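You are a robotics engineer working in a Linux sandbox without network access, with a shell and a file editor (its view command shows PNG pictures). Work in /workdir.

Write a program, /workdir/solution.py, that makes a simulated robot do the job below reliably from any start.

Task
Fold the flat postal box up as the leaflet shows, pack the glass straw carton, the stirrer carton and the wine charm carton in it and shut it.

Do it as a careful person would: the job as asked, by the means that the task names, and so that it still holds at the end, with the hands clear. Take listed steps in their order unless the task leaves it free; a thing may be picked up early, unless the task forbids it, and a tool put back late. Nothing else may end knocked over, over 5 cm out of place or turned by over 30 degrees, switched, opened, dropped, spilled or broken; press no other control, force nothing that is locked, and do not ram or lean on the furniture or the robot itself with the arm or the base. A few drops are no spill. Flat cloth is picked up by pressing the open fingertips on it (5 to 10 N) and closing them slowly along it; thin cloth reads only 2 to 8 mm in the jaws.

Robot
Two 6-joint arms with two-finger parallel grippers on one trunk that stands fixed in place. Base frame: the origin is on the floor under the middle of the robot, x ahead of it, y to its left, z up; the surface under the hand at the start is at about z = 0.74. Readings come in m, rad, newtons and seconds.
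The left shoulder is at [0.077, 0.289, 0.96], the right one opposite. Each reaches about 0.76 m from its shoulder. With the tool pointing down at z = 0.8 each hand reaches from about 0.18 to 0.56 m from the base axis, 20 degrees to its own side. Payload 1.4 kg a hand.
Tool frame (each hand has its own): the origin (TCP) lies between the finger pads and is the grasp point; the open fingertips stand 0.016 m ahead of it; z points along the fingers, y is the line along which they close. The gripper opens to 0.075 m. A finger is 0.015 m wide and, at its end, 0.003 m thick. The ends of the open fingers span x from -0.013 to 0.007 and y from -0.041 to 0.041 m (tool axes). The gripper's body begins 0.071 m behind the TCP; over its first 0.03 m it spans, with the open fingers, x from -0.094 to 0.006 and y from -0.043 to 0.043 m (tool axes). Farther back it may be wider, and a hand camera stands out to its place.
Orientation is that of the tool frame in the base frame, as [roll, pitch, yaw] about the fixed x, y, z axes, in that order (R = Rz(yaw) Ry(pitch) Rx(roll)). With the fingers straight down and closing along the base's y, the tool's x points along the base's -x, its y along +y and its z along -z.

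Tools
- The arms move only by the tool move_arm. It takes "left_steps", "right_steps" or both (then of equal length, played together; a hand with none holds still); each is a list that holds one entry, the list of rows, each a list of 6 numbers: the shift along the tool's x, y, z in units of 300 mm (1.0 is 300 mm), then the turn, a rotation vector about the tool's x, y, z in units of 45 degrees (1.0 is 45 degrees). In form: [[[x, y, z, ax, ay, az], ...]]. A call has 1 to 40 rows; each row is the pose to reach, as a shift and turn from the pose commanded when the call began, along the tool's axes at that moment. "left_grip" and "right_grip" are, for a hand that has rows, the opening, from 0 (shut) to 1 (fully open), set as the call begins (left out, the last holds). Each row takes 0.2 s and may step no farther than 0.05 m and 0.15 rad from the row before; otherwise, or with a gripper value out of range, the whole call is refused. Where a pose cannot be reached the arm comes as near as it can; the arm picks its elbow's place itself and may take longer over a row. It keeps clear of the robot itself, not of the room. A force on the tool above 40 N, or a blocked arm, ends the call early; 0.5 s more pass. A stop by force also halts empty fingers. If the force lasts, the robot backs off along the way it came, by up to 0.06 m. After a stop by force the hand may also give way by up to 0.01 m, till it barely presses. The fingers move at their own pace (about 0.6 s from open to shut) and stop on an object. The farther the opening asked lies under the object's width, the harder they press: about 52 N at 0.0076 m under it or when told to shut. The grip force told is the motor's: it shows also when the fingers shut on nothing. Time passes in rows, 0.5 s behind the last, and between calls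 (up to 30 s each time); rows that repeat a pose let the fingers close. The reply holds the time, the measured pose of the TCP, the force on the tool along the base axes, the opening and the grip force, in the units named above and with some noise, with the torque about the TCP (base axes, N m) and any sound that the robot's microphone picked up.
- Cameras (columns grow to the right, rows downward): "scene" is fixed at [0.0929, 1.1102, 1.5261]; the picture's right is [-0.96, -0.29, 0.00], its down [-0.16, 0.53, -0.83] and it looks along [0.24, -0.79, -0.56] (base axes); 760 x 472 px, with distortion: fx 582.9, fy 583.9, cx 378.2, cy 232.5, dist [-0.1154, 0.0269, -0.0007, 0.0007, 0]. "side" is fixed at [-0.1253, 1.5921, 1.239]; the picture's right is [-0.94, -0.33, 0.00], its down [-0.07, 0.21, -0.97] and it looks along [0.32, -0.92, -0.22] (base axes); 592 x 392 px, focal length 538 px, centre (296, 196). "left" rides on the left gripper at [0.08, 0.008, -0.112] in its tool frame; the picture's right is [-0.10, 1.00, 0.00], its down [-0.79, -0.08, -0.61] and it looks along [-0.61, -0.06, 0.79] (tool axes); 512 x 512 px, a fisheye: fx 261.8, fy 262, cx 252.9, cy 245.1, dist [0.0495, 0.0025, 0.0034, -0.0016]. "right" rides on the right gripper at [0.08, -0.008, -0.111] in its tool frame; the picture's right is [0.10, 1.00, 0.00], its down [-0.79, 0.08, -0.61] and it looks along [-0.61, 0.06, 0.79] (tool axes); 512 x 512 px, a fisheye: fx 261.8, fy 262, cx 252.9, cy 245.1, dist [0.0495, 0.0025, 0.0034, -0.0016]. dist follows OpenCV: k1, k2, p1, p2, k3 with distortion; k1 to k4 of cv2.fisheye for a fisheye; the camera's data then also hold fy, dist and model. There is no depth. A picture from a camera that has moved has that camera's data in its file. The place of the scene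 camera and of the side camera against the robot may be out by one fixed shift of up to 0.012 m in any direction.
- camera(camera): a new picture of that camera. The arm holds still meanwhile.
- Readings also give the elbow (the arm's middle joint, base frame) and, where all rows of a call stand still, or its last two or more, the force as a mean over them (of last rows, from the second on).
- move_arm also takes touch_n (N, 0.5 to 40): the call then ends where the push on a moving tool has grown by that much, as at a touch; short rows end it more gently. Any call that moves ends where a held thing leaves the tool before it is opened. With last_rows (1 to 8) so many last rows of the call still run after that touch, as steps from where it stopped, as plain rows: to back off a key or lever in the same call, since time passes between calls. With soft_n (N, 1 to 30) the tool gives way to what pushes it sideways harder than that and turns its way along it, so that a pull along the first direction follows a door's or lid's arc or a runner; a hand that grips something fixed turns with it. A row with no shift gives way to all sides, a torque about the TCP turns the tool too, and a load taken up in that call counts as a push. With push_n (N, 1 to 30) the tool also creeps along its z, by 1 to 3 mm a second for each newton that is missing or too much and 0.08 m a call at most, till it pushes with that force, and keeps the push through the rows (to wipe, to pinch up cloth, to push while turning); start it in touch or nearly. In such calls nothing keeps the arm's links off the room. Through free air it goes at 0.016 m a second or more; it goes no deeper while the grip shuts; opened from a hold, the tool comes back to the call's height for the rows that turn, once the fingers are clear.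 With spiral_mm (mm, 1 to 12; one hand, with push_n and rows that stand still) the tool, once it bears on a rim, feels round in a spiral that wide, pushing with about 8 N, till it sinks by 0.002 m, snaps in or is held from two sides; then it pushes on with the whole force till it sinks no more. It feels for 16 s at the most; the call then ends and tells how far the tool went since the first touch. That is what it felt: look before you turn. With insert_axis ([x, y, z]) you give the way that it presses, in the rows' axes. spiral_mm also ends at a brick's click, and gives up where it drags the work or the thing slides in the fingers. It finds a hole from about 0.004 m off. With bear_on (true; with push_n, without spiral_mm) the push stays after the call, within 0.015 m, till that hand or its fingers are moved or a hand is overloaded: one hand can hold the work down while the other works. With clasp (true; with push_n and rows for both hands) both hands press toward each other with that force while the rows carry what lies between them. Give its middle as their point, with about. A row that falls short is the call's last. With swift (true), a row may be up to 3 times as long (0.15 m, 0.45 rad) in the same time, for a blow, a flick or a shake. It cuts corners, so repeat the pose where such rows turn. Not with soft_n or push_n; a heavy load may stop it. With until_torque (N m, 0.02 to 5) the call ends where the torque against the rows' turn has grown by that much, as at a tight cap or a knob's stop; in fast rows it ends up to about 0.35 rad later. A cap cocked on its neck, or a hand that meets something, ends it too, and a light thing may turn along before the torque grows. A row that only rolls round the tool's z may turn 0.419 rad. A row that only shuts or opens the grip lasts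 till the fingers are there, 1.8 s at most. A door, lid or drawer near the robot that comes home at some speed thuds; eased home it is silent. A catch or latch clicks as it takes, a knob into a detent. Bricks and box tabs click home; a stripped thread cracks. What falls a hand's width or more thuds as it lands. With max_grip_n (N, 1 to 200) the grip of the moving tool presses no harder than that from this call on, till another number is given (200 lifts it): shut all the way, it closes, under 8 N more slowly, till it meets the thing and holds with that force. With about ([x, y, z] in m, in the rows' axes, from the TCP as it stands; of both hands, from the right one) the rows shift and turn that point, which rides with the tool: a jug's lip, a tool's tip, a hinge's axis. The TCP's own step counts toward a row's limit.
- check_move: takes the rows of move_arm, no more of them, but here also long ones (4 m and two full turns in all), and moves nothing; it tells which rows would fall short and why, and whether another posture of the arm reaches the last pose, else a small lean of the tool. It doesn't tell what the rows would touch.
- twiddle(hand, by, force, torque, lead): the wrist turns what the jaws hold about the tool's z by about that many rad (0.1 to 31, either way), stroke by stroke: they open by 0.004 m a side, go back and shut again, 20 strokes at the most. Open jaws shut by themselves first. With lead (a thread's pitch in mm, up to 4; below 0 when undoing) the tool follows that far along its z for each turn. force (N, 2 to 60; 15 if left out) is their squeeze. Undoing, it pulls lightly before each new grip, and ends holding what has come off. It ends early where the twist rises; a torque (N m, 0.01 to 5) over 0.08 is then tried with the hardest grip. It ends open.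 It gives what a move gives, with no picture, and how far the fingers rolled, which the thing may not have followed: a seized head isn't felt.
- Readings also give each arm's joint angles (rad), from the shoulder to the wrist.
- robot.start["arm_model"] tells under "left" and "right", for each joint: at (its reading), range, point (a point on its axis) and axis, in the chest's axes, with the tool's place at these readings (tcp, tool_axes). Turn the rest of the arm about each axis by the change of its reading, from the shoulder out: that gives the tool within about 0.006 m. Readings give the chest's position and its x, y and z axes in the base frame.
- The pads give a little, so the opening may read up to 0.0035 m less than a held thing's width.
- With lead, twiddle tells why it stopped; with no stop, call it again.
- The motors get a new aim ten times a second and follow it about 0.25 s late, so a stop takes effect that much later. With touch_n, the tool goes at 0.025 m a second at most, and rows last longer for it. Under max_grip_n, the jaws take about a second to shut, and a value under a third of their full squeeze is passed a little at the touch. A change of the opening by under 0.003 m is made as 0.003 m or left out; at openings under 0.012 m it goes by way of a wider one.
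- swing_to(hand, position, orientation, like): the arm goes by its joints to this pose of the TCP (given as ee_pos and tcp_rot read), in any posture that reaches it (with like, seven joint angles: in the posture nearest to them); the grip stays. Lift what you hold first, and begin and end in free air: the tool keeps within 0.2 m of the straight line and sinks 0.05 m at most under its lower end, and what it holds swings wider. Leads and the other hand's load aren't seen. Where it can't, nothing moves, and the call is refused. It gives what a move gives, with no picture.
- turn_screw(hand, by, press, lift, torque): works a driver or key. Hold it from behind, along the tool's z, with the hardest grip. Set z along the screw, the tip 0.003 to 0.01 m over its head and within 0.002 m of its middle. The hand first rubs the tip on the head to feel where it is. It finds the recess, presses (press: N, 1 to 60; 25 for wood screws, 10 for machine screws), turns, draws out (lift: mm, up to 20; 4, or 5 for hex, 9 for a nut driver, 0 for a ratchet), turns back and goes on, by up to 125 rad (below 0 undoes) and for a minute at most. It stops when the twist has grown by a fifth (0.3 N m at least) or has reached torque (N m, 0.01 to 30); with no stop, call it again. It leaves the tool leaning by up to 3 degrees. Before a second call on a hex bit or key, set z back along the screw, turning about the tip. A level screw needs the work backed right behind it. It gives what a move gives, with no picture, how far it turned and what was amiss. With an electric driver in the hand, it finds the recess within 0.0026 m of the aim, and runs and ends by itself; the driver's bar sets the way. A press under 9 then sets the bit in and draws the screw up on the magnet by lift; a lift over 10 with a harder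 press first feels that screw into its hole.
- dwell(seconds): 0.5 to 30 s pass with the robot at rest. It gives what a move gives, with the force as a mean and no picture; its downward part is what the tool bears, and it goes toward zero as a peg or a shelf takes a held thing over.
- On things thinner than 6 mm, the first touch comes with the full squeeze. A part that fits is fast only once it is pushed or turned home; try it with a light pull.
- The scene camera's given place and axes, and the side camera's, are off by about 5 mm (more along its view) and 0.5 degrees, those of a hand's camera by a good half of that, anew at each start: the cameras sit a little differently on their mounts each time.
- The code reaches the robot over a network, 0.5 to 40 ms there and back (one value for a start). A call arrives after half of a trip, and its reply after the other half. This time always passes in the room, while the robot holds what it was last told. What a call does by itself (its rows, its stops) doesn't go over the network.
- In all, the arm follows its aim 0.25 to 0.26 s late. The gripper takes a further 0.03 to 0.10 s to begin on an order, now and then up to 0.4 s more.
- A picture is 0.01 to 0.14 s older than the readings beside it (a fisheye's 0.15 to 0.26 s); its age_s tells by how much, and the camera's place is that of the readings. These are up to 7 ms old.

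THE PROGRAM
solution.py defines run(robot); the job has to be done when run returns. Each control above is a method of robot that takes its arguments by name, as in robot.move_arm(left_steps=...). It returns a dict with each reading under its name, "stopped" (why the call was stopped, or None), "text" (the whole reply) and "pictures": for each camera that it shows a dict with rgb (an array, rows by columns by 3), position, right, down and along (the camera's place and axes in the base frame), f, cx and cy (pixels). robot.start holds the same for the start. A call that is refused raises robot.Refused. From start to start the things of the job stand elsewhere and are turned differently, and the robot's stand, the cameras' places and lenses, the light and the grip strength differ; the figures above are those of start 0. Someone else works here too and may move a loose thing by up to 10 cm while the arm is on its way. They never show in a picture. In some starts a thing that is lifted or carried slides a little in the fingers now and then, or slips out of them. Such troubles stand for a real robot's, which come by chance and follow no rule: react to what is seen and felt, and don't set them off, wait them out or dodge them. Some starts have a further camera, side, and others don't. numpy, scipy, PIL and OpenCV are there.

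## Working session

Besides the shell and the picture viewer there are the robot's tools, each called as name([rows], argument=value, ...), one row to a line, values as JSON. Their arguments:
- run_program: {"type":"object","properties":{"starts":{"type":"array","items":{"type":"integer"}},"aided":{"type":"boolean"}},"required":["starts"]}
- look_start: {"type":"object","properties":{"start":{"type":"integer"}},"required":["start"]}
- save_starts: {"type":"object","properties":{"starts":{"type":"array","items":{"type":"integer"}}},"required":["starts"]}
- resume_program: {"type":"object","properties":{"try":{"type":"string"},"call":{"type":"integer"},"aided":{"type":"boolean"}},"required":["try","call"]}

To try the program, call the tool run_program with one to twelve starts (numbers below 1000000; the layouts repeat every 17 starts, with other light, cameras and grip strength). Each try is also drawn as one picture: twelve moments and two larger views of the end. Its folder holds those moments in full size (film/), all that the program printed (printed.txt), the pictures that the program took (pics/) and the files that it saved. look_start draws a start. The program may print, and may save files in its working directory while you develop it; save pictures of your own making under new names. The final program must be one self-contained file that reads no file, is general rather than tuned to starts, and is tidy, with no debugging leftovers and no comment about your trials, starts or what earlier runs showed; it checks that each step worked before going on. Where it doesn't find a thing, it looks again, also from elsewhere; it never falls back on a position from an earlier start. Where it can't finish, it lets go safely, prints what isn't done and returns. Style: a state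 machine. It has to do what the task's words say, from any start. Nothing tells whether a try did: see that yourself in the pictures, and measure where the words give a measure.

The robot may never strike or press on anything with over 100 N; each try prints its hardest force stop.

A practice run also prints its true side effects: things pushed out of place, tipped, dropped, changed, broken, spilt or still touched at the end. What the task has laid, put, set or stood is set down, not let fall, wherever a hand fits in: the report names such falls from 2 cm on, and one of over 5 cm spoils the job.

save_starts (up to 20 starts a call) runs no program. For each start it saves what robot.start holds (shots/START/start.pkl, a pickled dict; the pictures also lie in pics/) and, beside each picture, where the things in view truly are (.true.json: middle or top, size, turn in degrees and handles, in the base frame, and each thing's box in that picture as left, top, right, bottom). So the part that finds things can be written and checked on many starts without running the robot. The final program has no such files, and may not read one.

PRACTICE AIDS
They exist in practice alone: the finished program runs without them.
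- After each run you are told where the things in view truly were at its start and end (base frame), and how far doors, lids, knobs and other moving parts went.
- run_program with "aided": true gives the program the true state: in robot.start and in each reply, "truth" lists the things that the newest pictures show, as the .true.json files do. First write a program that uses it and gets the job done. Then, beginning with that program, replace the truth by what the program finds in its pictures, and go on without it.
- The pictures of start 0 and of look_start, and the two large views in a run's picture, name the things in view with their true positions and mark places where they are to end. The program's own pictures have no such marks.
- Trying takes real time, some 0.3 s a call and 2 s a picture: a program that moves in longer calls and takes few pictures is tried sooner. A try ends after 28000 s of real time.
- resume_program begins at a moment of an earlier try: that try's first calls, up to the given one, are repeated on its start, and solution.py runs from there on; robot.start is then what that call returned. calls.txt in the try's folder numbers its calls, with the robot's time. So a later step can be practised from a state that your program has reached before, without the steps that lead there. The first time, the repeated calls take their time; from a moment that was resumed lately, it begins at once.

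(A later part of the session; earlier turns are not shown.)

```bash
Stop = namedtuple('Stop', 'phase way opening angles')
Option = namedtuple('Option', 'merit touch stops detail', defaults=[None])
Fits = namedtuple('Fits', 'numbers merits rooms shares balls')
Plan = namedtuple('Plan', 'score worker holder')
LEAST_ROOM, AMPLE_ROOM = 0.003, 0.02
THINGS = 'things'


def rating(merits, rooms):
    return np.where(rooms > LEAST_ROOM, merits + np.minimum(rooms / AMPLE_ROOM, 1), -np.inf)


class Stance:
    """An option that a hand has taken up; `share` is the part of the forces that the arm is strong enough for."""

    def __init__(self, hand, option, share):
        self.hand, self.option, self.share = hand, option, share

    def path(self, scene):
        """The stops by their phase, for the box as it is now."""
        path = defaultdict(list)
        for stop in self.option.stops(scene.angles):
            way = stop.way.adjusted(NOTHING, stop.way.force * (self.share - 1)).within(scene.box)
            path[stop.phase].append(stop._replace(way=way))
        return path


def ways_of(*phases):
    return [stop.way for stops in phases for stop in stops]


class Choices:
    """The options of one hand in which its gripper clears the box, as arrays over option and stop."""

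    def __init__(self, options, angles, presses=False):
        paths = [list(option.stops(angles)) for option in options]

        def table(value):
            return np.array([[value(stop) for stop in path] for path in paths])

        tools, openings = table(lambda stop: stop.way.tool), table(lambda stop: stop.opening)
        poses, wrenches = table(lambda stop: panel_poses(stop.angles)), table(lambda stop: stop.way.wrench)
        balls = gripper_balls(tools, openings)
        gaps = panel_gaps(balls.astype(np.float32), poses.astype(np.float32)).min(1) - GRIPPER[:, 3]
        touched = np.array([[name in option.touch for name in PANELS] for option in options])
        gaps[..., :FINGERS] += np.where(touched, 1, 0.004)[..., None]
        rooms = np.minimum(gaps.min((1, 2)), (balls[..., 2] - GRIPPER[:, 3])[..., FINGERS:].min((1, 2)))
        kept = np.flatnonzero(rooms > LEAST_ROOM)
        self.options, self.presses = [options[number] for number in kept], presses
        self.merits, self.rooms = np.array([option.merit for option in self.options]), rooms[kept]
        self.tools, self.openings, self.poses, self.wrenches = tools[kept], openings[kept], poses[kept], wrenches[kept]
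        self.together = np.array([stop.phase not in ('above', 'alone') for stop in paths[0]])
        self.among_things = THINGS in options[0].touch

    def hopes(self, hand, boxes):
        """For poses of the box, a rating that no option passes there."""
        stops = np.unique(np.linspace(0, self.together.sum() - 1, 4).astype(int))
        margins = solve_arm(hand, boxes[:, None, None] @ self.tools[:, self.together][:, stops])[1].min(2)
        return rating(self.merits, np.minimum(self.rooms, 0.1 * margins)).max(1, initial=-np.inf)

    def fits(self, hand, box, room, most):
        """The best options with the box at that pose, the very best first."""
        joints, margins = solve_arm(hand, box @ self.tools)
        numbers = np.flatnonzero(0.1 * margins.min(1) > LEAST_ROOM)
        joints, merits, shares = joints[numbers], self.merits[numbers], np.ones(len(numbers))
        wrenches = self.wrenches[numbers] @ np.kron(np.eye(2), box[:3, :3].T)
        jacobians = jacobian(hand, joints)
        gives = (jacobians @ wrenches[..., None])[..., 0] / STIFFNESS
        if self.presses:
            shares = np.minimum(1, 0.1 / norm(gives[:, 1, None] @ jacobians[:, 1, :, :3])[:, 0])
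            merits = merits + 2 * (shares - 1)
        loaded = joints + gives * shares[:, None, None]
        rooms = np.minimum(self.rooms[numbers], 0.1 * np.minimum(margins[numbers], limit_margin(loaded)).min(1))
        best = np.argsort(-rating(merits, rooms))[:most]
        numbers, joints, loaded = numbers[best], joints[best], loaded[best]

        balls = arm_balls(hand, joints, self.openings[numbers])
        links = slice(len(GRIPPER), len(GRIPPER) + 3)
        around = room.gaps(balls) - RADII
        around[..., :FINGERS] += 1 if self.among_things else 0.004
        beyond_edge = np.where(balls[..., 0, 2] < TABLE + 0.008, room.behind_edge(balls[..., 0, :]), 1)
        to_panels = panel_gaps(balls[..., links, :], box @ self.poses[numbers]).min(2) - RADII[links]
        over_table = (balls[..., 2] - RADII - TABLE)[..., FINGERS:]
        rooms = np.min([rooms[best], beyond_edge.min(1)] + [g.min((1, 2)) for g in (around, to_panels, over_table)], 0)

        hardest = norm(self.wrenches[..., :3]).sum(0).argmax()
        pushing = arm_balls(hand, loaded[:, [hardest]], self.openings[numbers][:, [hardest]])
        balls = np.concatenate([balls[:, self.together], pushing], 1)
        ratings = rating(merits[best], rooms)
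        order = np.argsort(-ratings)[:np.isfinite(ratings).sum()]
        return Fits(numbers[order], merits[best][order], rooms[order], shares[best][order], balls[order])

    def stance(self, hand, fits, index):
        return Stance(hand, self.options[fits.numbers[index]], fits.shares[index])


class Step:
    """The choices of the working hand and of the one that holds the box, and the place that suits them best."""

    def __init__(self, work, hold=None, home=None, hands=tuple(SIDE), in_line=0):
        self.work, self.hold, self.home, self.hands, self.in_line = work, hold, home, hands, in_line

    def hopes(self, boxes):
        return np.max([self.work.hopes(hand, boxes) + (self.hold.hopes(OTHER[hand], boxes) if self.hold else 1)
                       for hand in self.hands], 0)

    def plan(self, box, room, least=-np.inf):
        """The best plan that scores more than `least`, or None."""
        best = None
        for hand in self.hands:
            workers = self.work.fits(hand, box, room, 40)
            if len(workers.numbers):
                plans = self.pairs(hand, workers, box, room, least) if self.hold else self.alone(hand, workers)
                for plan in plans:
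                    if plan.score > least:
                        best, least = plan, plan.score
        return best

    def alone(self, hand, workers):
        yield Plan(rating(workers.merits, workers.rooms)[0] + 1, self.work.stance(hand, workers, 0), None)

    def pairs(self, hand, workers, box, room, least):
        """Ever better plans in which the other hand holds the box, clear of the working one."""
        holders = self.hold.fits(OTHER[hand], box, room, 300)
        hopes, sideways = rating(holders.merits, holders.rooms), self.hold.tools[holders.numbers, 1, 1, 3]
        for index, score in enumerate(rating(workers.merits, workers.rooms)):
            offsets = self.in_line * np.abs(sideways - self.work.tools[workers.numbers[index], -1, 1, 3])
            for first in range(0, len(hopes), 20):
                if score + hopes[first] <= least:
                    break
                part = slice(first, first + 20)
                spare = apart(holders.balls[part], workers.balls[index, ::-2]).min(1) - 0.02
                scores = score + rating(holders.merits[part], np.minimum(holders.rooms[part], spare)) - offsets[part]
                if scores.max() > least:
                    least = scores.max()
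                    yield Plan(least, self.work.stance(hand, workers, index),
                               self.hold.stance(OTHER[hand], holders, first + scores.argmax()))


def place_of(box):
    return np.array([box[0, 3], box[1, 3], azimuth(box[:3, 0])])


def places_between(start, goals, count=25):
    change = goals - start
    change[..., 2] = wrap(change[..., 2])
    return start + change[..., None, :] * np.linspace(0, 1, count)[:, None]


def effort(start, goals):
    """How far the outer parts of the box have to go between places."""
    return np.hypot(norm((goals - start)[..., :2]), np.radians(wrap((goals - start)[..., 2])) * 0.2)


class Ground:
    """The places to which the box can be slid."""

    def __init__(self, scene):
        self.room, self.outline, self.here = scene.room, outline_points(scene.angles), place_of(scene.box)
        self.margin = min(0.02, self.clearance(self.here) - 0.003)

    def clearance(self, places):
        boxes = on_table(places)
        floor = apply(boxes, np.c_[PANELS['floor'].outline, np.zeros(4)])
        return np.minimum(self.room.gaps(apply(boxes, self.outline)).min(-1), self.room.behind_edge(floor).min(-1))

    def stations(self, home):
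        """Free places round `home`, the nearest first."""
        shifts = product(np.arange(-8, 9) * 0.025, np.arange(-14, 9) * 0.025, np.arange(-180, 180, 12))
        places = np.array(list(shifts)) + home
        places = places[self.clearance(places) > 0.02]
        return places[np.argsort(effort(home, places))]

    def path_to(self, goal):
        """Places on a free way to the goal, straight or round one corner; None if there is no such way."""
        corners = np.vstack([(self.here + places_between(self.here, goal)[-1]) / 2, self.stations(goal)])
        corners = corners[np.argsort(effort(self.here, corners) + effort(goal, corners), kind='stable')]
        for some in np.array_split(corners[:3000], 30):
            paths = np.hstack([places_between(self.here, some, 15), places_between(goal, some, 15)[:, -2::-1]])
            free = self.clearance(paths).min(1) > self.margin
            if free.any():
                return paths[free.argmax()]
        return None


def better_place(step, scene, least):
    """The way to a place where the step scores more than `least`, after a charge for being far from its home."""
    ground, best = Ground(scene), None
    places = ground.stations(step.home)
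    for some in np.array_split(places[:1500], 10):
        charges = 4 * effort(step.home, some)
        hopes = step.hopes(on_table(some)) - charges if len(some) else []
        for index in np.argsort(hopes)[::-1][:8]:
            plan = hopes[index] > least and step.plan(on_table(some[index]), scene.room, least + charges[index])
            path = ground.path_to(some[index]) if plan else None
            if path is not None:
                best, least = path, plan.score - charges[index] + 0.05
        if best is not None and least > 1 - charges.max():
            break
    return best


EOF
cat > g_steps.py <<'EOF'
# ======================================================================== the steps

# With the box at these places (x, y, heading), both arms reach its body, or its lid while that lies flat.
BODY_HOME, LID_HOME = np.array([0.41, 0.19, 85]), np.array([0.52, 0.135, 160])
PACKING_HOME = np.array([0.4, 0.12, 80])
RIM = 0.057


def _finger_skin():
    """Points on the shut fingers, from their tip."""
    points = []
    for z in np.r_[np.linspace(0.0145, -0.005, 20), np.linspace(-0.007, -0.055, 21)]:
        thickness = np.interp(-z, [-0.015, 0, 0.02, 0.04, 0.057], [0.003, 0.0048, 0.01, 0.017, 0.024])
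        points += product((0.0065, np.interp(-z, [-0.015, 0.04], [-0.005, -0.05])), (thickness, -thickness), [z])
    return np.array(points) - TIP


FINGER_SKIN = _finger_skin()

# The middle of the free edge by which a panel is folded, its width, and how far aside a hand may take it.
FreeEdge = namedtuple('FreeEdge', 'spot width aside')
FREE_EDGES = {'side_l': FreeEdge((0, 0.1548), 0.0533, 0.05), 'side_r': FreeEdge((0, -0.1548), 0.0533, 0.05),
              'wing_l': FreeEdge((0.218, 0.142), 0.045, 0.018), 'wing_r': FreeEdge((0.218, -0.142), 0.045, 0.018),
              'inner': FreeEdge((-0.188, 0), 0.0517, 0.02)}


def rest_after(fold):
    """The angle to which card springs back from a fold that was held for some seconds."""
    return 0.64 * max(fold - 11, 0)


def lean(toward, tilt, roll):
    """Fingers down, then pointing by `tilt` toward an azimuth; `roll` turns the jaws."""
    return about(UP, toward) @ about(Y, -tilt) @ about(UP, roll) @ DOWN


def slope(tilt, side, roll):
    """Fingers down, then pointing by `side` to the left and by `tilt` toward the lid."""
    return about(Y, -tilt) @ about(X, side) @ about(UP, roll) @ DOWN


def lowest_corner(axes):
    """The x of the fingertip's corner that meets a level face first."""
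    return 0.001 if abs(axes[2, 0]) < 0.05 else -0.005 if axes[2, 0] > 0 else 0.007


def lying(angles):
    return [name for name, matrix in zip(PANELS, panel_poses(angles)) if matrix[2, 2] > 0.99]


# ---- a hand that holds the box down

def hold_stops(way, opening, later, angles):
    yield Stop('above', way.shifted(UP * 0.06), opening, angles)
    yield Stop('hold', way, opening, angles)
    yield Stop('alone', way.shifted(), opening, {**angles, **later})


def floor_holds(spots, force, later, angles):
    """Options to press the shut fingers on flat card, at spots that are given with their merit."""
    leans = [(0, 0, roll) for roll in range(0, 360, 60)] + list(product(range(0, 360, 45), (18, 35), range(0, 360, 90)))
    touch = lying(angles)
    return [Option(merit - tilt / 200, touch,
                   partial(hold_stops, Way([*spot, 0.001], lean(toward, tilt, roll), -UP * force), 0, later))
            for spot, merit in spots for toward, tilt, roll in leans]


def rim_holds(force, later, places=(-0.06, 0, 0.06), azimuths=(-90, -45, 0, 45, 90), tilts=(20, 35, 48)):
    """Options to press the shut fingers on the top of the front wall."""
    return [Option(-tilt / 200 - abs(y) * 3, FRONT_WALL + EARS[:2],
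                   partial(hold_stops, Way([-0.0725, y, RIM], lean(toward, tilt, roll), -UP * force), 0, later))
            for y, toward, tilt, roll in product(places, azimuths, tilts, range(0, 360, 45))]


# ---- raising a flat panel by its edge, between the open jaws of one hand

class JawLift(namedtuple('JawLift', 'name along flip side')):
    """One fingertip presses the blank inside of the crease; the other one grips the panel's edge and rises."""

    def way(self, inside, roll, opening, press=0, lift=0, pull=0):
        crease, outward, _, axis = hinge(self.name, {})
        crease = crease + axis * (([*FREE_EDGES[self.name].spot, 0] - crease) @ axis + self.along)
        across = outward * np.cos(np.radians(roll)) + UP * np.sin(np.radians(roll))
        up = cross(axis, across)
        fingers = about(across, self.side) @ -up
        axes = frame(fingers, cross(across * self.flip, fingers))
        at = np.array([lowest_corner(axes), -self.flip * opening / 2, TIP[2]])
        force = up * lift - UP * press - outward * pull
        return Way(crease - outward * inside + UP * CARD / 2, axes, force, at, cross(across * opening, up * lift))

    def rows(self, inside, rest):
        """The panel's angle, the hand's roll, the opening and the outer finger's lift, as the hand rolls."""
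        width, first = FREE_EDGES[self.name].width, np.radians(-2.4)
        height = width * np.sin(np.radians(rest) - first) - inside * np.sin(first)
        for roll in first + np.radians([0, 2, 4.5, 7, 10, 13.5, 17, 21]):
            slant = np.arcsin(min((height + inside * np.sin(roll)) / width, 0.94))
            angle = np.degrees(roll + slant)
            opening = width * np.cos(slant) + inside * np.cos(roll) + CARD / 2 * np.sin(slant)
            lift = 0.19 / width * min((angle - rest) / 13, 1) * np.cos(slant)
            yield angle, np.degrees(roll), opening, lift * (1 if rest < 2 else np.interp(slant, [0.1, 0.5], [0.7, 0]))

    def inside(self, opening, rest):
        return opening - FREE_EDGES[self.name].width * np.cos(np.radians(rest))

    def stops(self, angles):
        inside = self.inside(0.069, max(angles[self.name], 0))
        yield Stop('hover', self.way(inside, -2.4, WIDE).shifted(UP * 0.06), WIDE, angles)
        yield Stop('work', self.way(inside, -2.4, WIDE, 24), WIDE, angles)
        yield Stop('work', self.way(inside, 20, 0.06, 24), 0.06, {**angles, self.name: 50})


def edge_lifting(name, angles):
    touch, aside = with_children(name) + lying(angles), FREE_EDGES[name].aside * 0.6
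    lifts = [JawLift(name, *rest) for rest in product((0, -aside, aside), (1, -1), (0, -12, 12, -25, 25))]
    options = [Option(-abs(lift.side) / 100 - abs(lift.along) * 6, touch, lift.stops, lift) for lift in lifts]
    return Step(Choices(options, angles, presses=True), home=LID_HOME if name in WINGS else BODY_HOME)


# ---- pushing a panel round with the shut fingers

def against(name, angles, spot, axes, force):
    """The shut fingers touch the outer face of a panel, with their tip behind that spot of the blank."""
    matrix, number, skin = panel_pose(name, angles), NUMBER[name], FINGER_SKIN @ axes.T
    local = skin @ matrix[:3, :3] + [*spot, 0]
    over = ((local >= PANEL_LOW[number]) & (local <= PANEL_HIGH[number]))[:, :2].all(1)
    tip = apply(matrix, [*spot, -local[over, 2].max()])
    tip[2] = max(tip[2], -skin[:, 2].min())
    return Way(tip, axes, matrix[:3, 2] * force)


def behind(name, angles, spot, axes, force, depth=0.014):
    """The shut fingers touch a rising panel from outside, with their tip `depth` below that spot of its edge."""
    _, outward, normal, _ = hinge(name, angles)
    away, skin = hinge(name, {}).outward, FINGER_SKIN @ axes.T
    if outward @ away < 0:
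        return against(name, angles, spot - away[:2] * depth, axes, force)
    edge = apply(panel_pose(name, angles), [*spot, 0])
    height = max(edge[2] - depth, 0) - skin[:, 2].min()
    below = edge[2] - height - skin[:, 2]
    offsets = np.where(below >= 0, -below * (outward @ away) / max(outward[2], 0.05) - skin @ away, -1)
    contact = skin[offsets.argmax()]
    inward = 0 if name == 'lid' else np.interp(outward[2], [0.35, 0.8], [5, 0])
    return Way(edge + away * offsets.max() + UP * (height - edge[2]) + contact, axes,
               normal * force - outward * inward, TIP + contact @ axes)


def push_stops(name, spot, axes, stages, angles):
    """Get behind a panel's free edge and push it through the stages: (phase, angles, force)."""
    rest, away = sum(angles[key] for key in stages[0][1]), hinge(name, {}).outward
    first = behind(name, angles, spot, axes, 0)
    under = (apply(panel_pose(name, angles), [*spot, 0]) - apply(first.tool, TIP)) @ away
    back = away * (under + 0.014) if rest < 90 else -hinge(name, angles).normal * 0.015
    yield Stop('hover', first.shifted(back + UP * 0.05), 0, angles)
    yield Stop('near', first.shifted(back), 0, angles)
    yield Stop('work', first.pushing(first.force * 0.8), 0, angles)
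    for phase, stage, force in stages:
        more, state = sum(stage.values()) - rest, {**angles, **stage}
        if more > 5:
            yield Stop(phase, behind(name, state, spot, axes, force * min(more / 14, 1)), 0, state)


def pushing_leans(inward, gap):
    """Axes, with their merit, in which the fingertips get under an edge that stands `gap` above the table."""
    gap = np.clip(gap, 0.008, 0.016)
    for turn, tilt, roll in product((0, -30, 30, -60, 60), (8, 20, 32, 42), range(0, 360, 45)):
        axes = lean(azimuth(inward) + turn, tilt, roll)
        skin = FINGER_SKIN @ axes.T
        height, reach = skin[:, 2] - skin[:, 2].min(), skin @ inward
        bite = reach[height < gap - 0.005].max() - reach[(height > gap - 0.001) & (height < gap + 0.008)].max()
        if bite > 0.0005:
            yield axes, min(bite, 0.004) * 100 - abs(turn) / 250 - 0.4


def edge_height(name, angles):
    return apply(panel_pose(name, angles), [*FREE_EDGES[name].spot, 0])[2]


def sweeping(name, angles):
    """Fold a side or a wing far over, so that it springs back to a right angle."""
    edge, (_, outward, _, axis) = FREE_EDGES[name], hinge(name, {})
    rising = (20, 30, 42, 55, 68, 82, 96, 110, 124, 136)
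    if name in SIDES:
        stages = [('work', {name: angle}, 3.8) for angle in rising] + [('bear', {name: 143}, 11), ('bear', {name: 149}, 20)]
        spots = [((x, outward[1] * y), 3 * y - 1.5 * abs(x)) for x in (-0.11, -0.05, 0, 0.05, 0.11) for y in (-0.04, -0.01, 0.02)]
    else:
        stages = [('work', {name: angle}, 4.5) for angle in rising + (148, 158, 166)]
        spots = [((0.218 + x, -outward[1] * y), -3 * y) for x in (-0.06, -0.03, 0, 0.03) for y in (0, 0.02, 0.045)]
    options = [Option(merit - 0.1 * abs(k), with_children(name) + ['lid'],
                      partial(push_stops, name, edge.spot + axis[:2] * edge.aside * k, axes, stages))
               for axes, merit in pushing_leans(-outward, edge_height(name, angles)) for k in (0, -1, 1)]
    holds = floor_holds(spots, 16, stages[-1][1], angles)
    return Step(Choices(options, angles), Choices(holds, angles, presses=True), BODY_HOME if name in SIDES else LID_HOME)


# ---- rolling the front wall over the ears

FRONT_RISE = [(12, 4, 3), (22, 8, 7), (32, 10, 9), (44, 10, 9), (56, 9, 8), (68, 8, 7), (80, 8, 7), (90, 12, 10)]
# The inner fingertip's place from the front crease, the tool's tilt, the opening, the angles of the
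# wall's top and of the inner wall, and the push of the outer finger on the front wall.
FRONT_ROLL = [(0.024, 0.091, 22, 0.066, 28, 12, 0), (0.036, 0.08, 22, 0.066, 47, 12, 0),
              (0.043, 0.068, 22, 0.066, 66, 12, 0), (0.046, 0.056, 22, 0.06, 80, 14, 0),
              (0.0455, 0.046, 17, 0.051, 86, 22, 3), (0.0435, 0.035, 11, 0.047, 88, 36, 7),
              (0.041, 0.023, 5, 0.043, 90, 46, 9), (0.0385, 0.012, 0, 0.04, 90, 52, 9)]
ROLLED = {'front': 90, 'top': 85, 'inner': 95}


def roll_stops(y, side, roll, angles):
    stages = [('work', dict(zip(FRONT_WALL, stage)), 3.2) for stage in FRONT_RISE]
    yield from push_stops('inner', np.array([-0.188, y]), slope(26, side, roll), stages, angles)
    for x, z, tilt, opening, top, inner, push in FRONT_ROLL:
        axes, state = slope(tilt, side, roll), {**angles, 'front': 90, 'top': top, 'inner': inner}
        across = Y * np.sign(axes[0, 1]) * opening
        force, torque = hinge('inner', state).normal * 6.5 + X * push, cross(-axes @ across, X * push)
        yield Stop('roll', Way(PANELS['front'].crease + [x, y, z], axes, force, TIP + across / 2, torque), opening, state)


def rolling(angles):
    """Push the front wall up with the shut fingers, then roll the inner wall over it between the opened jaws."""
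    touch = FRONT_WALL + EARS[:2] + ('floor',)
    options = [Option(-abs(y) * 6 - abs(side) / 100, touch, partial(roll_stops, y, side, roll))
               for y, side, roll in product((0, -0.025, 0.025), (0, -15, 15, -30, 30), (90, -90))]
    spots = [((x, y), 0.1 - 3 * abs(y) - 3 * x) for x in (0.03, 0.055) for y in (-0.05, -0.025, 0, 0.025, 0.05)]
    holds = floor_holds(spots, 15, {'front': 90, 'top': 45, 'inner': 45}, angles)
    return Step(Choices(options, angles), Choices(holds, angles, presses=True), BODY_HOME)


def latching(hand, way, angles):
    """While that hand holds the front wall shut on this way, the other one presses the wall's top."""
    staying = Option(0, list(PANELS), partial(hold_stops, way, 0.012, {}))
    presses = rim_holds(26, {}, (-0.075, -0.05, 0.05, 0.075), range(0, 360, 45), (5, 20, 35))
    return Step(Choices([staying], angles), Choices(presses, angles, presses=True), hands=[hand])


# ---- turning a panel that is held by its faces

def pinch(name, angles, spot, slant, flip):
    """The jaws hold a spot of a panel; the fingers point at its crease, turned by `slant` in its plane."""
    _, outward, normal, _ = hinge(name, angles)
    fingers = about(normal, slant) @ -outward
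    point = apply(panel_pose(name, angles), [*spot, CARD / 2])
    return Way(point, frame(fingers, cross(normal * flip, fingers)), at=NOTHING)


def pinch_stops(first, turning, last, opening, angles):
    """Take a panel at `first`, turn it through the pairs (way, angles) and let it go at the pair `last`."""
    yield Stop('hover', first.withdrawn(0.045), opening, angles)
    yield Stop('near', first, opening, angles)
    for way, state in turning:
        yield Stop('work', way, CARD, state)
    yield Stop('ease', last[0], 0.024, last[1])
    yield Stop('leave', last[0].withdrawn(0.042), 0.024, last[1])


def bend_stops(name, spot, slant, flip, lag, fold, rest, along, angles):
    """Bend a panel to the angle `fold` and let it go at `rest`; the jaws meet it turned ahead by `lag`."""
    def held(angle, force=NOTHING):
        state = {**angles, **along, name: angle}
        return pinch(name, state, spot, slant, flip).pushing(force), state

    start = angles[name] + lag
    first = Way(pinch(name, angles, spot, slant, flip).point, held(start)[0].axes, at=NOTHING)
    turning = [held(angle, -UP * (0 if name == 'flap' else 2)) for angle in np.linspace(start, fold, 8)]
    return pinch_stops(first, turning, held(rest), 0.04 if name == 'flap' else 0.032, angles)


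def side_bending(name, fold, rest, angles):
    """One hand bends a side; the table bears the blank against it."""
    lags = [lag for lag in (0, 15, 25, 35) if lag == 0 or angles[name] + lag < 70]
    options = [Option(-abs(slant) / 100 - lag / 60 - abs(x) * 4, [name, 'floor'],
                      partial(bend_stops, name, (x, hinge(name, {}).outward[1] * 0.146), slant, flip, lag, fold, rest, {}))
               for x, slant, flip, lag in product((0, -0.04, 0.04), (0, -20, 20, -40, 40), (1, -1), lags)]
    return Step(Choices(options, angles), home=BODY_HOME)


def ear_bending(name, fold, rest, angles):
    """Take an ear from above and turn it about its upright crease."""
    side, options = PANELS[name].parent, []
    along, across = hinge(name, {}).outward[0], hinge(side, {}).outward[1]
    for reach, slant, flip, lag in product((0.044, 0.05), (0, -15, 15, -28, 28, -40, 40), (1, -1), (0, 18)):
        grip = (along * (0.0732 + reach), across * 0.149), along * across * (90 + slant), flip
        fingers = apply(pinch(name, {side: 90, name: fold}, *grip).tool, FINGER_SKIN + TIP)
        if np.abs(fingers[fingers[:, 2] < RIM, 1]).max() < 0.0965:
            options.append(Option(-abs(slant) / 100 - (reach - 0.044) * 10 - lag / 100, (name, side),
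                                  partial(bend_stops, name, *grip, lag, fold, rest, {side: 90.5})))
    spots = [((x, y), -abs(x) - abs(y)) for x in (-0.165, -0.105, -0.05, 0, 0.05, 0.105, 0.17) for y in (-0.065, 0, 0.065)
             if ('inner' if x < -0.08 else 'lid' if x > 0.08 else 'floor') in lying(angles)]
    holds = floor_holds(spots, 12, {name: 130}, angles)
    return Step(Choices(options, angles), Choices(holds, angles, presses=True), BODY_HOME)


def flap_bending(fold, rest, angles):
    options = [Option(-abs(slant) / 200 - lag / 60 - abs(y) * 2, ['flap'],
                      partial(bend_stops, 'flap', (0.305, y), slant, flip, lag, fold, rest, {}))
               for y, slant, flip, lag in product((0, -0.045, 0.045), (0, -20, 20, -40, 40), (1, -1), (0, 15, 30))]
    return Step(Choices(options, angles), Choices(rim_holds(10, {}), angles, presses=True), BODY_HOME)


def raise_stops(wing, flip, first_slant, last_slant, top, angles):
    across = hinge(wing, {}).outward[1]

    def held(back, lid, slant, push):
        state = {**angles, 'back': back, 'lid': lid}
        _, outward, normal, _ = hinge('back', state)
        way = pinch(wing, state, (0.196, across * 0.128), across * slant, flip)
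        return way if push is None else way.pushing(normal * push + outward * 1.5), state

    turning = [held(angles['back'] + (top - angles['back']) * share, max(angles['lid'] * (1 - share), min(50 * share, 7)),
                    first_slant + (last_slant - first_slant) * share, min(20 * share, 3)) for share in np.linspace(0, 1, 8)]
    last = held(top * 0.62, 0, (first_slant + last_slant) / 2, None)
    return pinch_stops(turning[0][0].shifted(), turning, last, 0.03, angles)


def back_raising(angles):
    """Take the lid loosely by a wing and stand the back wall up."""
    options = [Option((top - 86) / 30 - abs(first - last) / 100, WINGS, partial(raise_stops, wing, flip, first, last, top))
               for wing, flip, top, first, last in product(WINGS, (1, -1), (86, 76), (0, -25), (-10, -25, -40, -55))]
    spots = [((x, y), -3 * abs(y)) for x in (-0.03, 0) for y in (-0.05, 0, 0.05)]
    holds = floor_holds(spots, 12, {'back': 86, 'lid': 7}, angles)
    return Step(Choices(options, angles), Choices(holds, angles, presses=True), BODY_HOME)


# ---- sliding the box, packing it and shutting it

def take_stops(way, opening, distance, angles):
    yield Stop('hover', way.withdrawn(distance), opening, angles)
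    yield Stop('near', way, opening, angles)


def side_grips(angles):
    """The choices for taking the box by a side that stands."""
    options = [Option(-abs(x) * 3 - abs(slant) / 100, [name], partial(take_stops, way, 0.034, 0.05), name)
               for name, x, slant, flip in product(SIDES, (0, -0.03, 0.03), (0, -25, 25), (1, -1)) if angles[name] > 45
               for way in [pinch(name, angles, (x, hinge(name, {}).outward[1] * 0.138), slant, flip)]]
    return Choices(options, angles) if options else None


def carton_grips(carton):
    """Ways to hold a carton across its width, in its own frame, each with its merit."""
    length = carton.size[0]
    for x, tilt, roll in product((0, -0.2 * length, 0.2 * length), (0, -12, 12, -24, 24, -34, 34), (0, 180)):
        axes = slope(tilt, 0, roll)
        yield Way([x, 0, 0.003], axes, at=np.array([lowest_corner(axes), 0, TIP[2]])), -abs(tilt) / 100 - abs(x) * 15


def upright_stops(way, opening, height, angles):
    yield Stop('hover', way.shifted(UP * height), opening, angles)
    yield Stop('near', way.shifted(UP * height / 2), opening, angles)
    yield Stop('work', way, opening, angles)


def picking(carton, grips, scene):
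    relative, opening = inverse(scene.box) @ carton.pose, min(carton.size[1] + 0.024, WIDE)
    options = [Option(merit, (THINGS, 'floor'), partial(upright_stops, way.within(relative), opening, 0.08), way)
               for way, merit in grips]
    return Step(Choices(options, scene.angles))


def placing(hand, carton, grips, slots, angles):
    options = [Option(merit, ['floor'],
                      partial(upright_stops, way.within(pose([*slot, CARD], about(UP, turn))), carton.size[1] + 0.004, 0.08), way)
               for (way, merit), slot, turn in product(grips, slots, (0, 180))]
    return Step(Choices(options, angles), home=PACKING_HOME * [1, -SIDE[hand], -SIDE[hand]], hands=[hand])


SHUTTING = ([('work', {'back': back, 'lid': lid}, 2)
             for back, lid in ((44, 5), (55, 7), (66, 9), (78, 11), (87, 15), (88, 26), (88, 36), (88, 44))]
            + [('tuck', {'back': 88, 'lid': 50 + 6 * k}, 2 + 0.8 * k) for k in range(6)]
            + [('alone', {'back': 89, 'lid': 85}, 6), ('alone', {'back': 90, 'lid': 89}, 6)])


def shutting(angles):
    """One hand pushes the lid over; the fingers of the other stand on the front wall and lead the flap in."""
    options = [Option(merit - abs(y) * 2, ('lid', 'flap'), partial(push_stops, 'lid', np.array([0.262, y]), axes, SHUTTING))
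               for axes, merit in pushing_leans(-X, 0.016) for y in (0, -0.03, 0.03)]
    guides = []
    for y, side, roll in product((0, -0.03, 0.03), (0, -15, 15), (90, 270)):
        axes = slope(21, side, roll)
        way = Way([-0.0738, y, 0.0555], axes, -UP * 14, np.array([lowest_corner(axes), -np.sign(axes[0, 1]) * 0.0055, TIP[2]]))
        guides.append(Option(-abs(side) / 100 - abs(y) * 2, FRONT_WALL + EARS[:2] + ('flap',),
                             partial(hold_stops, way, 0.005, {'back': 88, 'lid': 65, 'flap': 105})))
    return Step(Choices(options, angles), Choices(guides, angles, presses=True), BODY_HOME, in_line=12)


EOF
```

```text
(no output)
```

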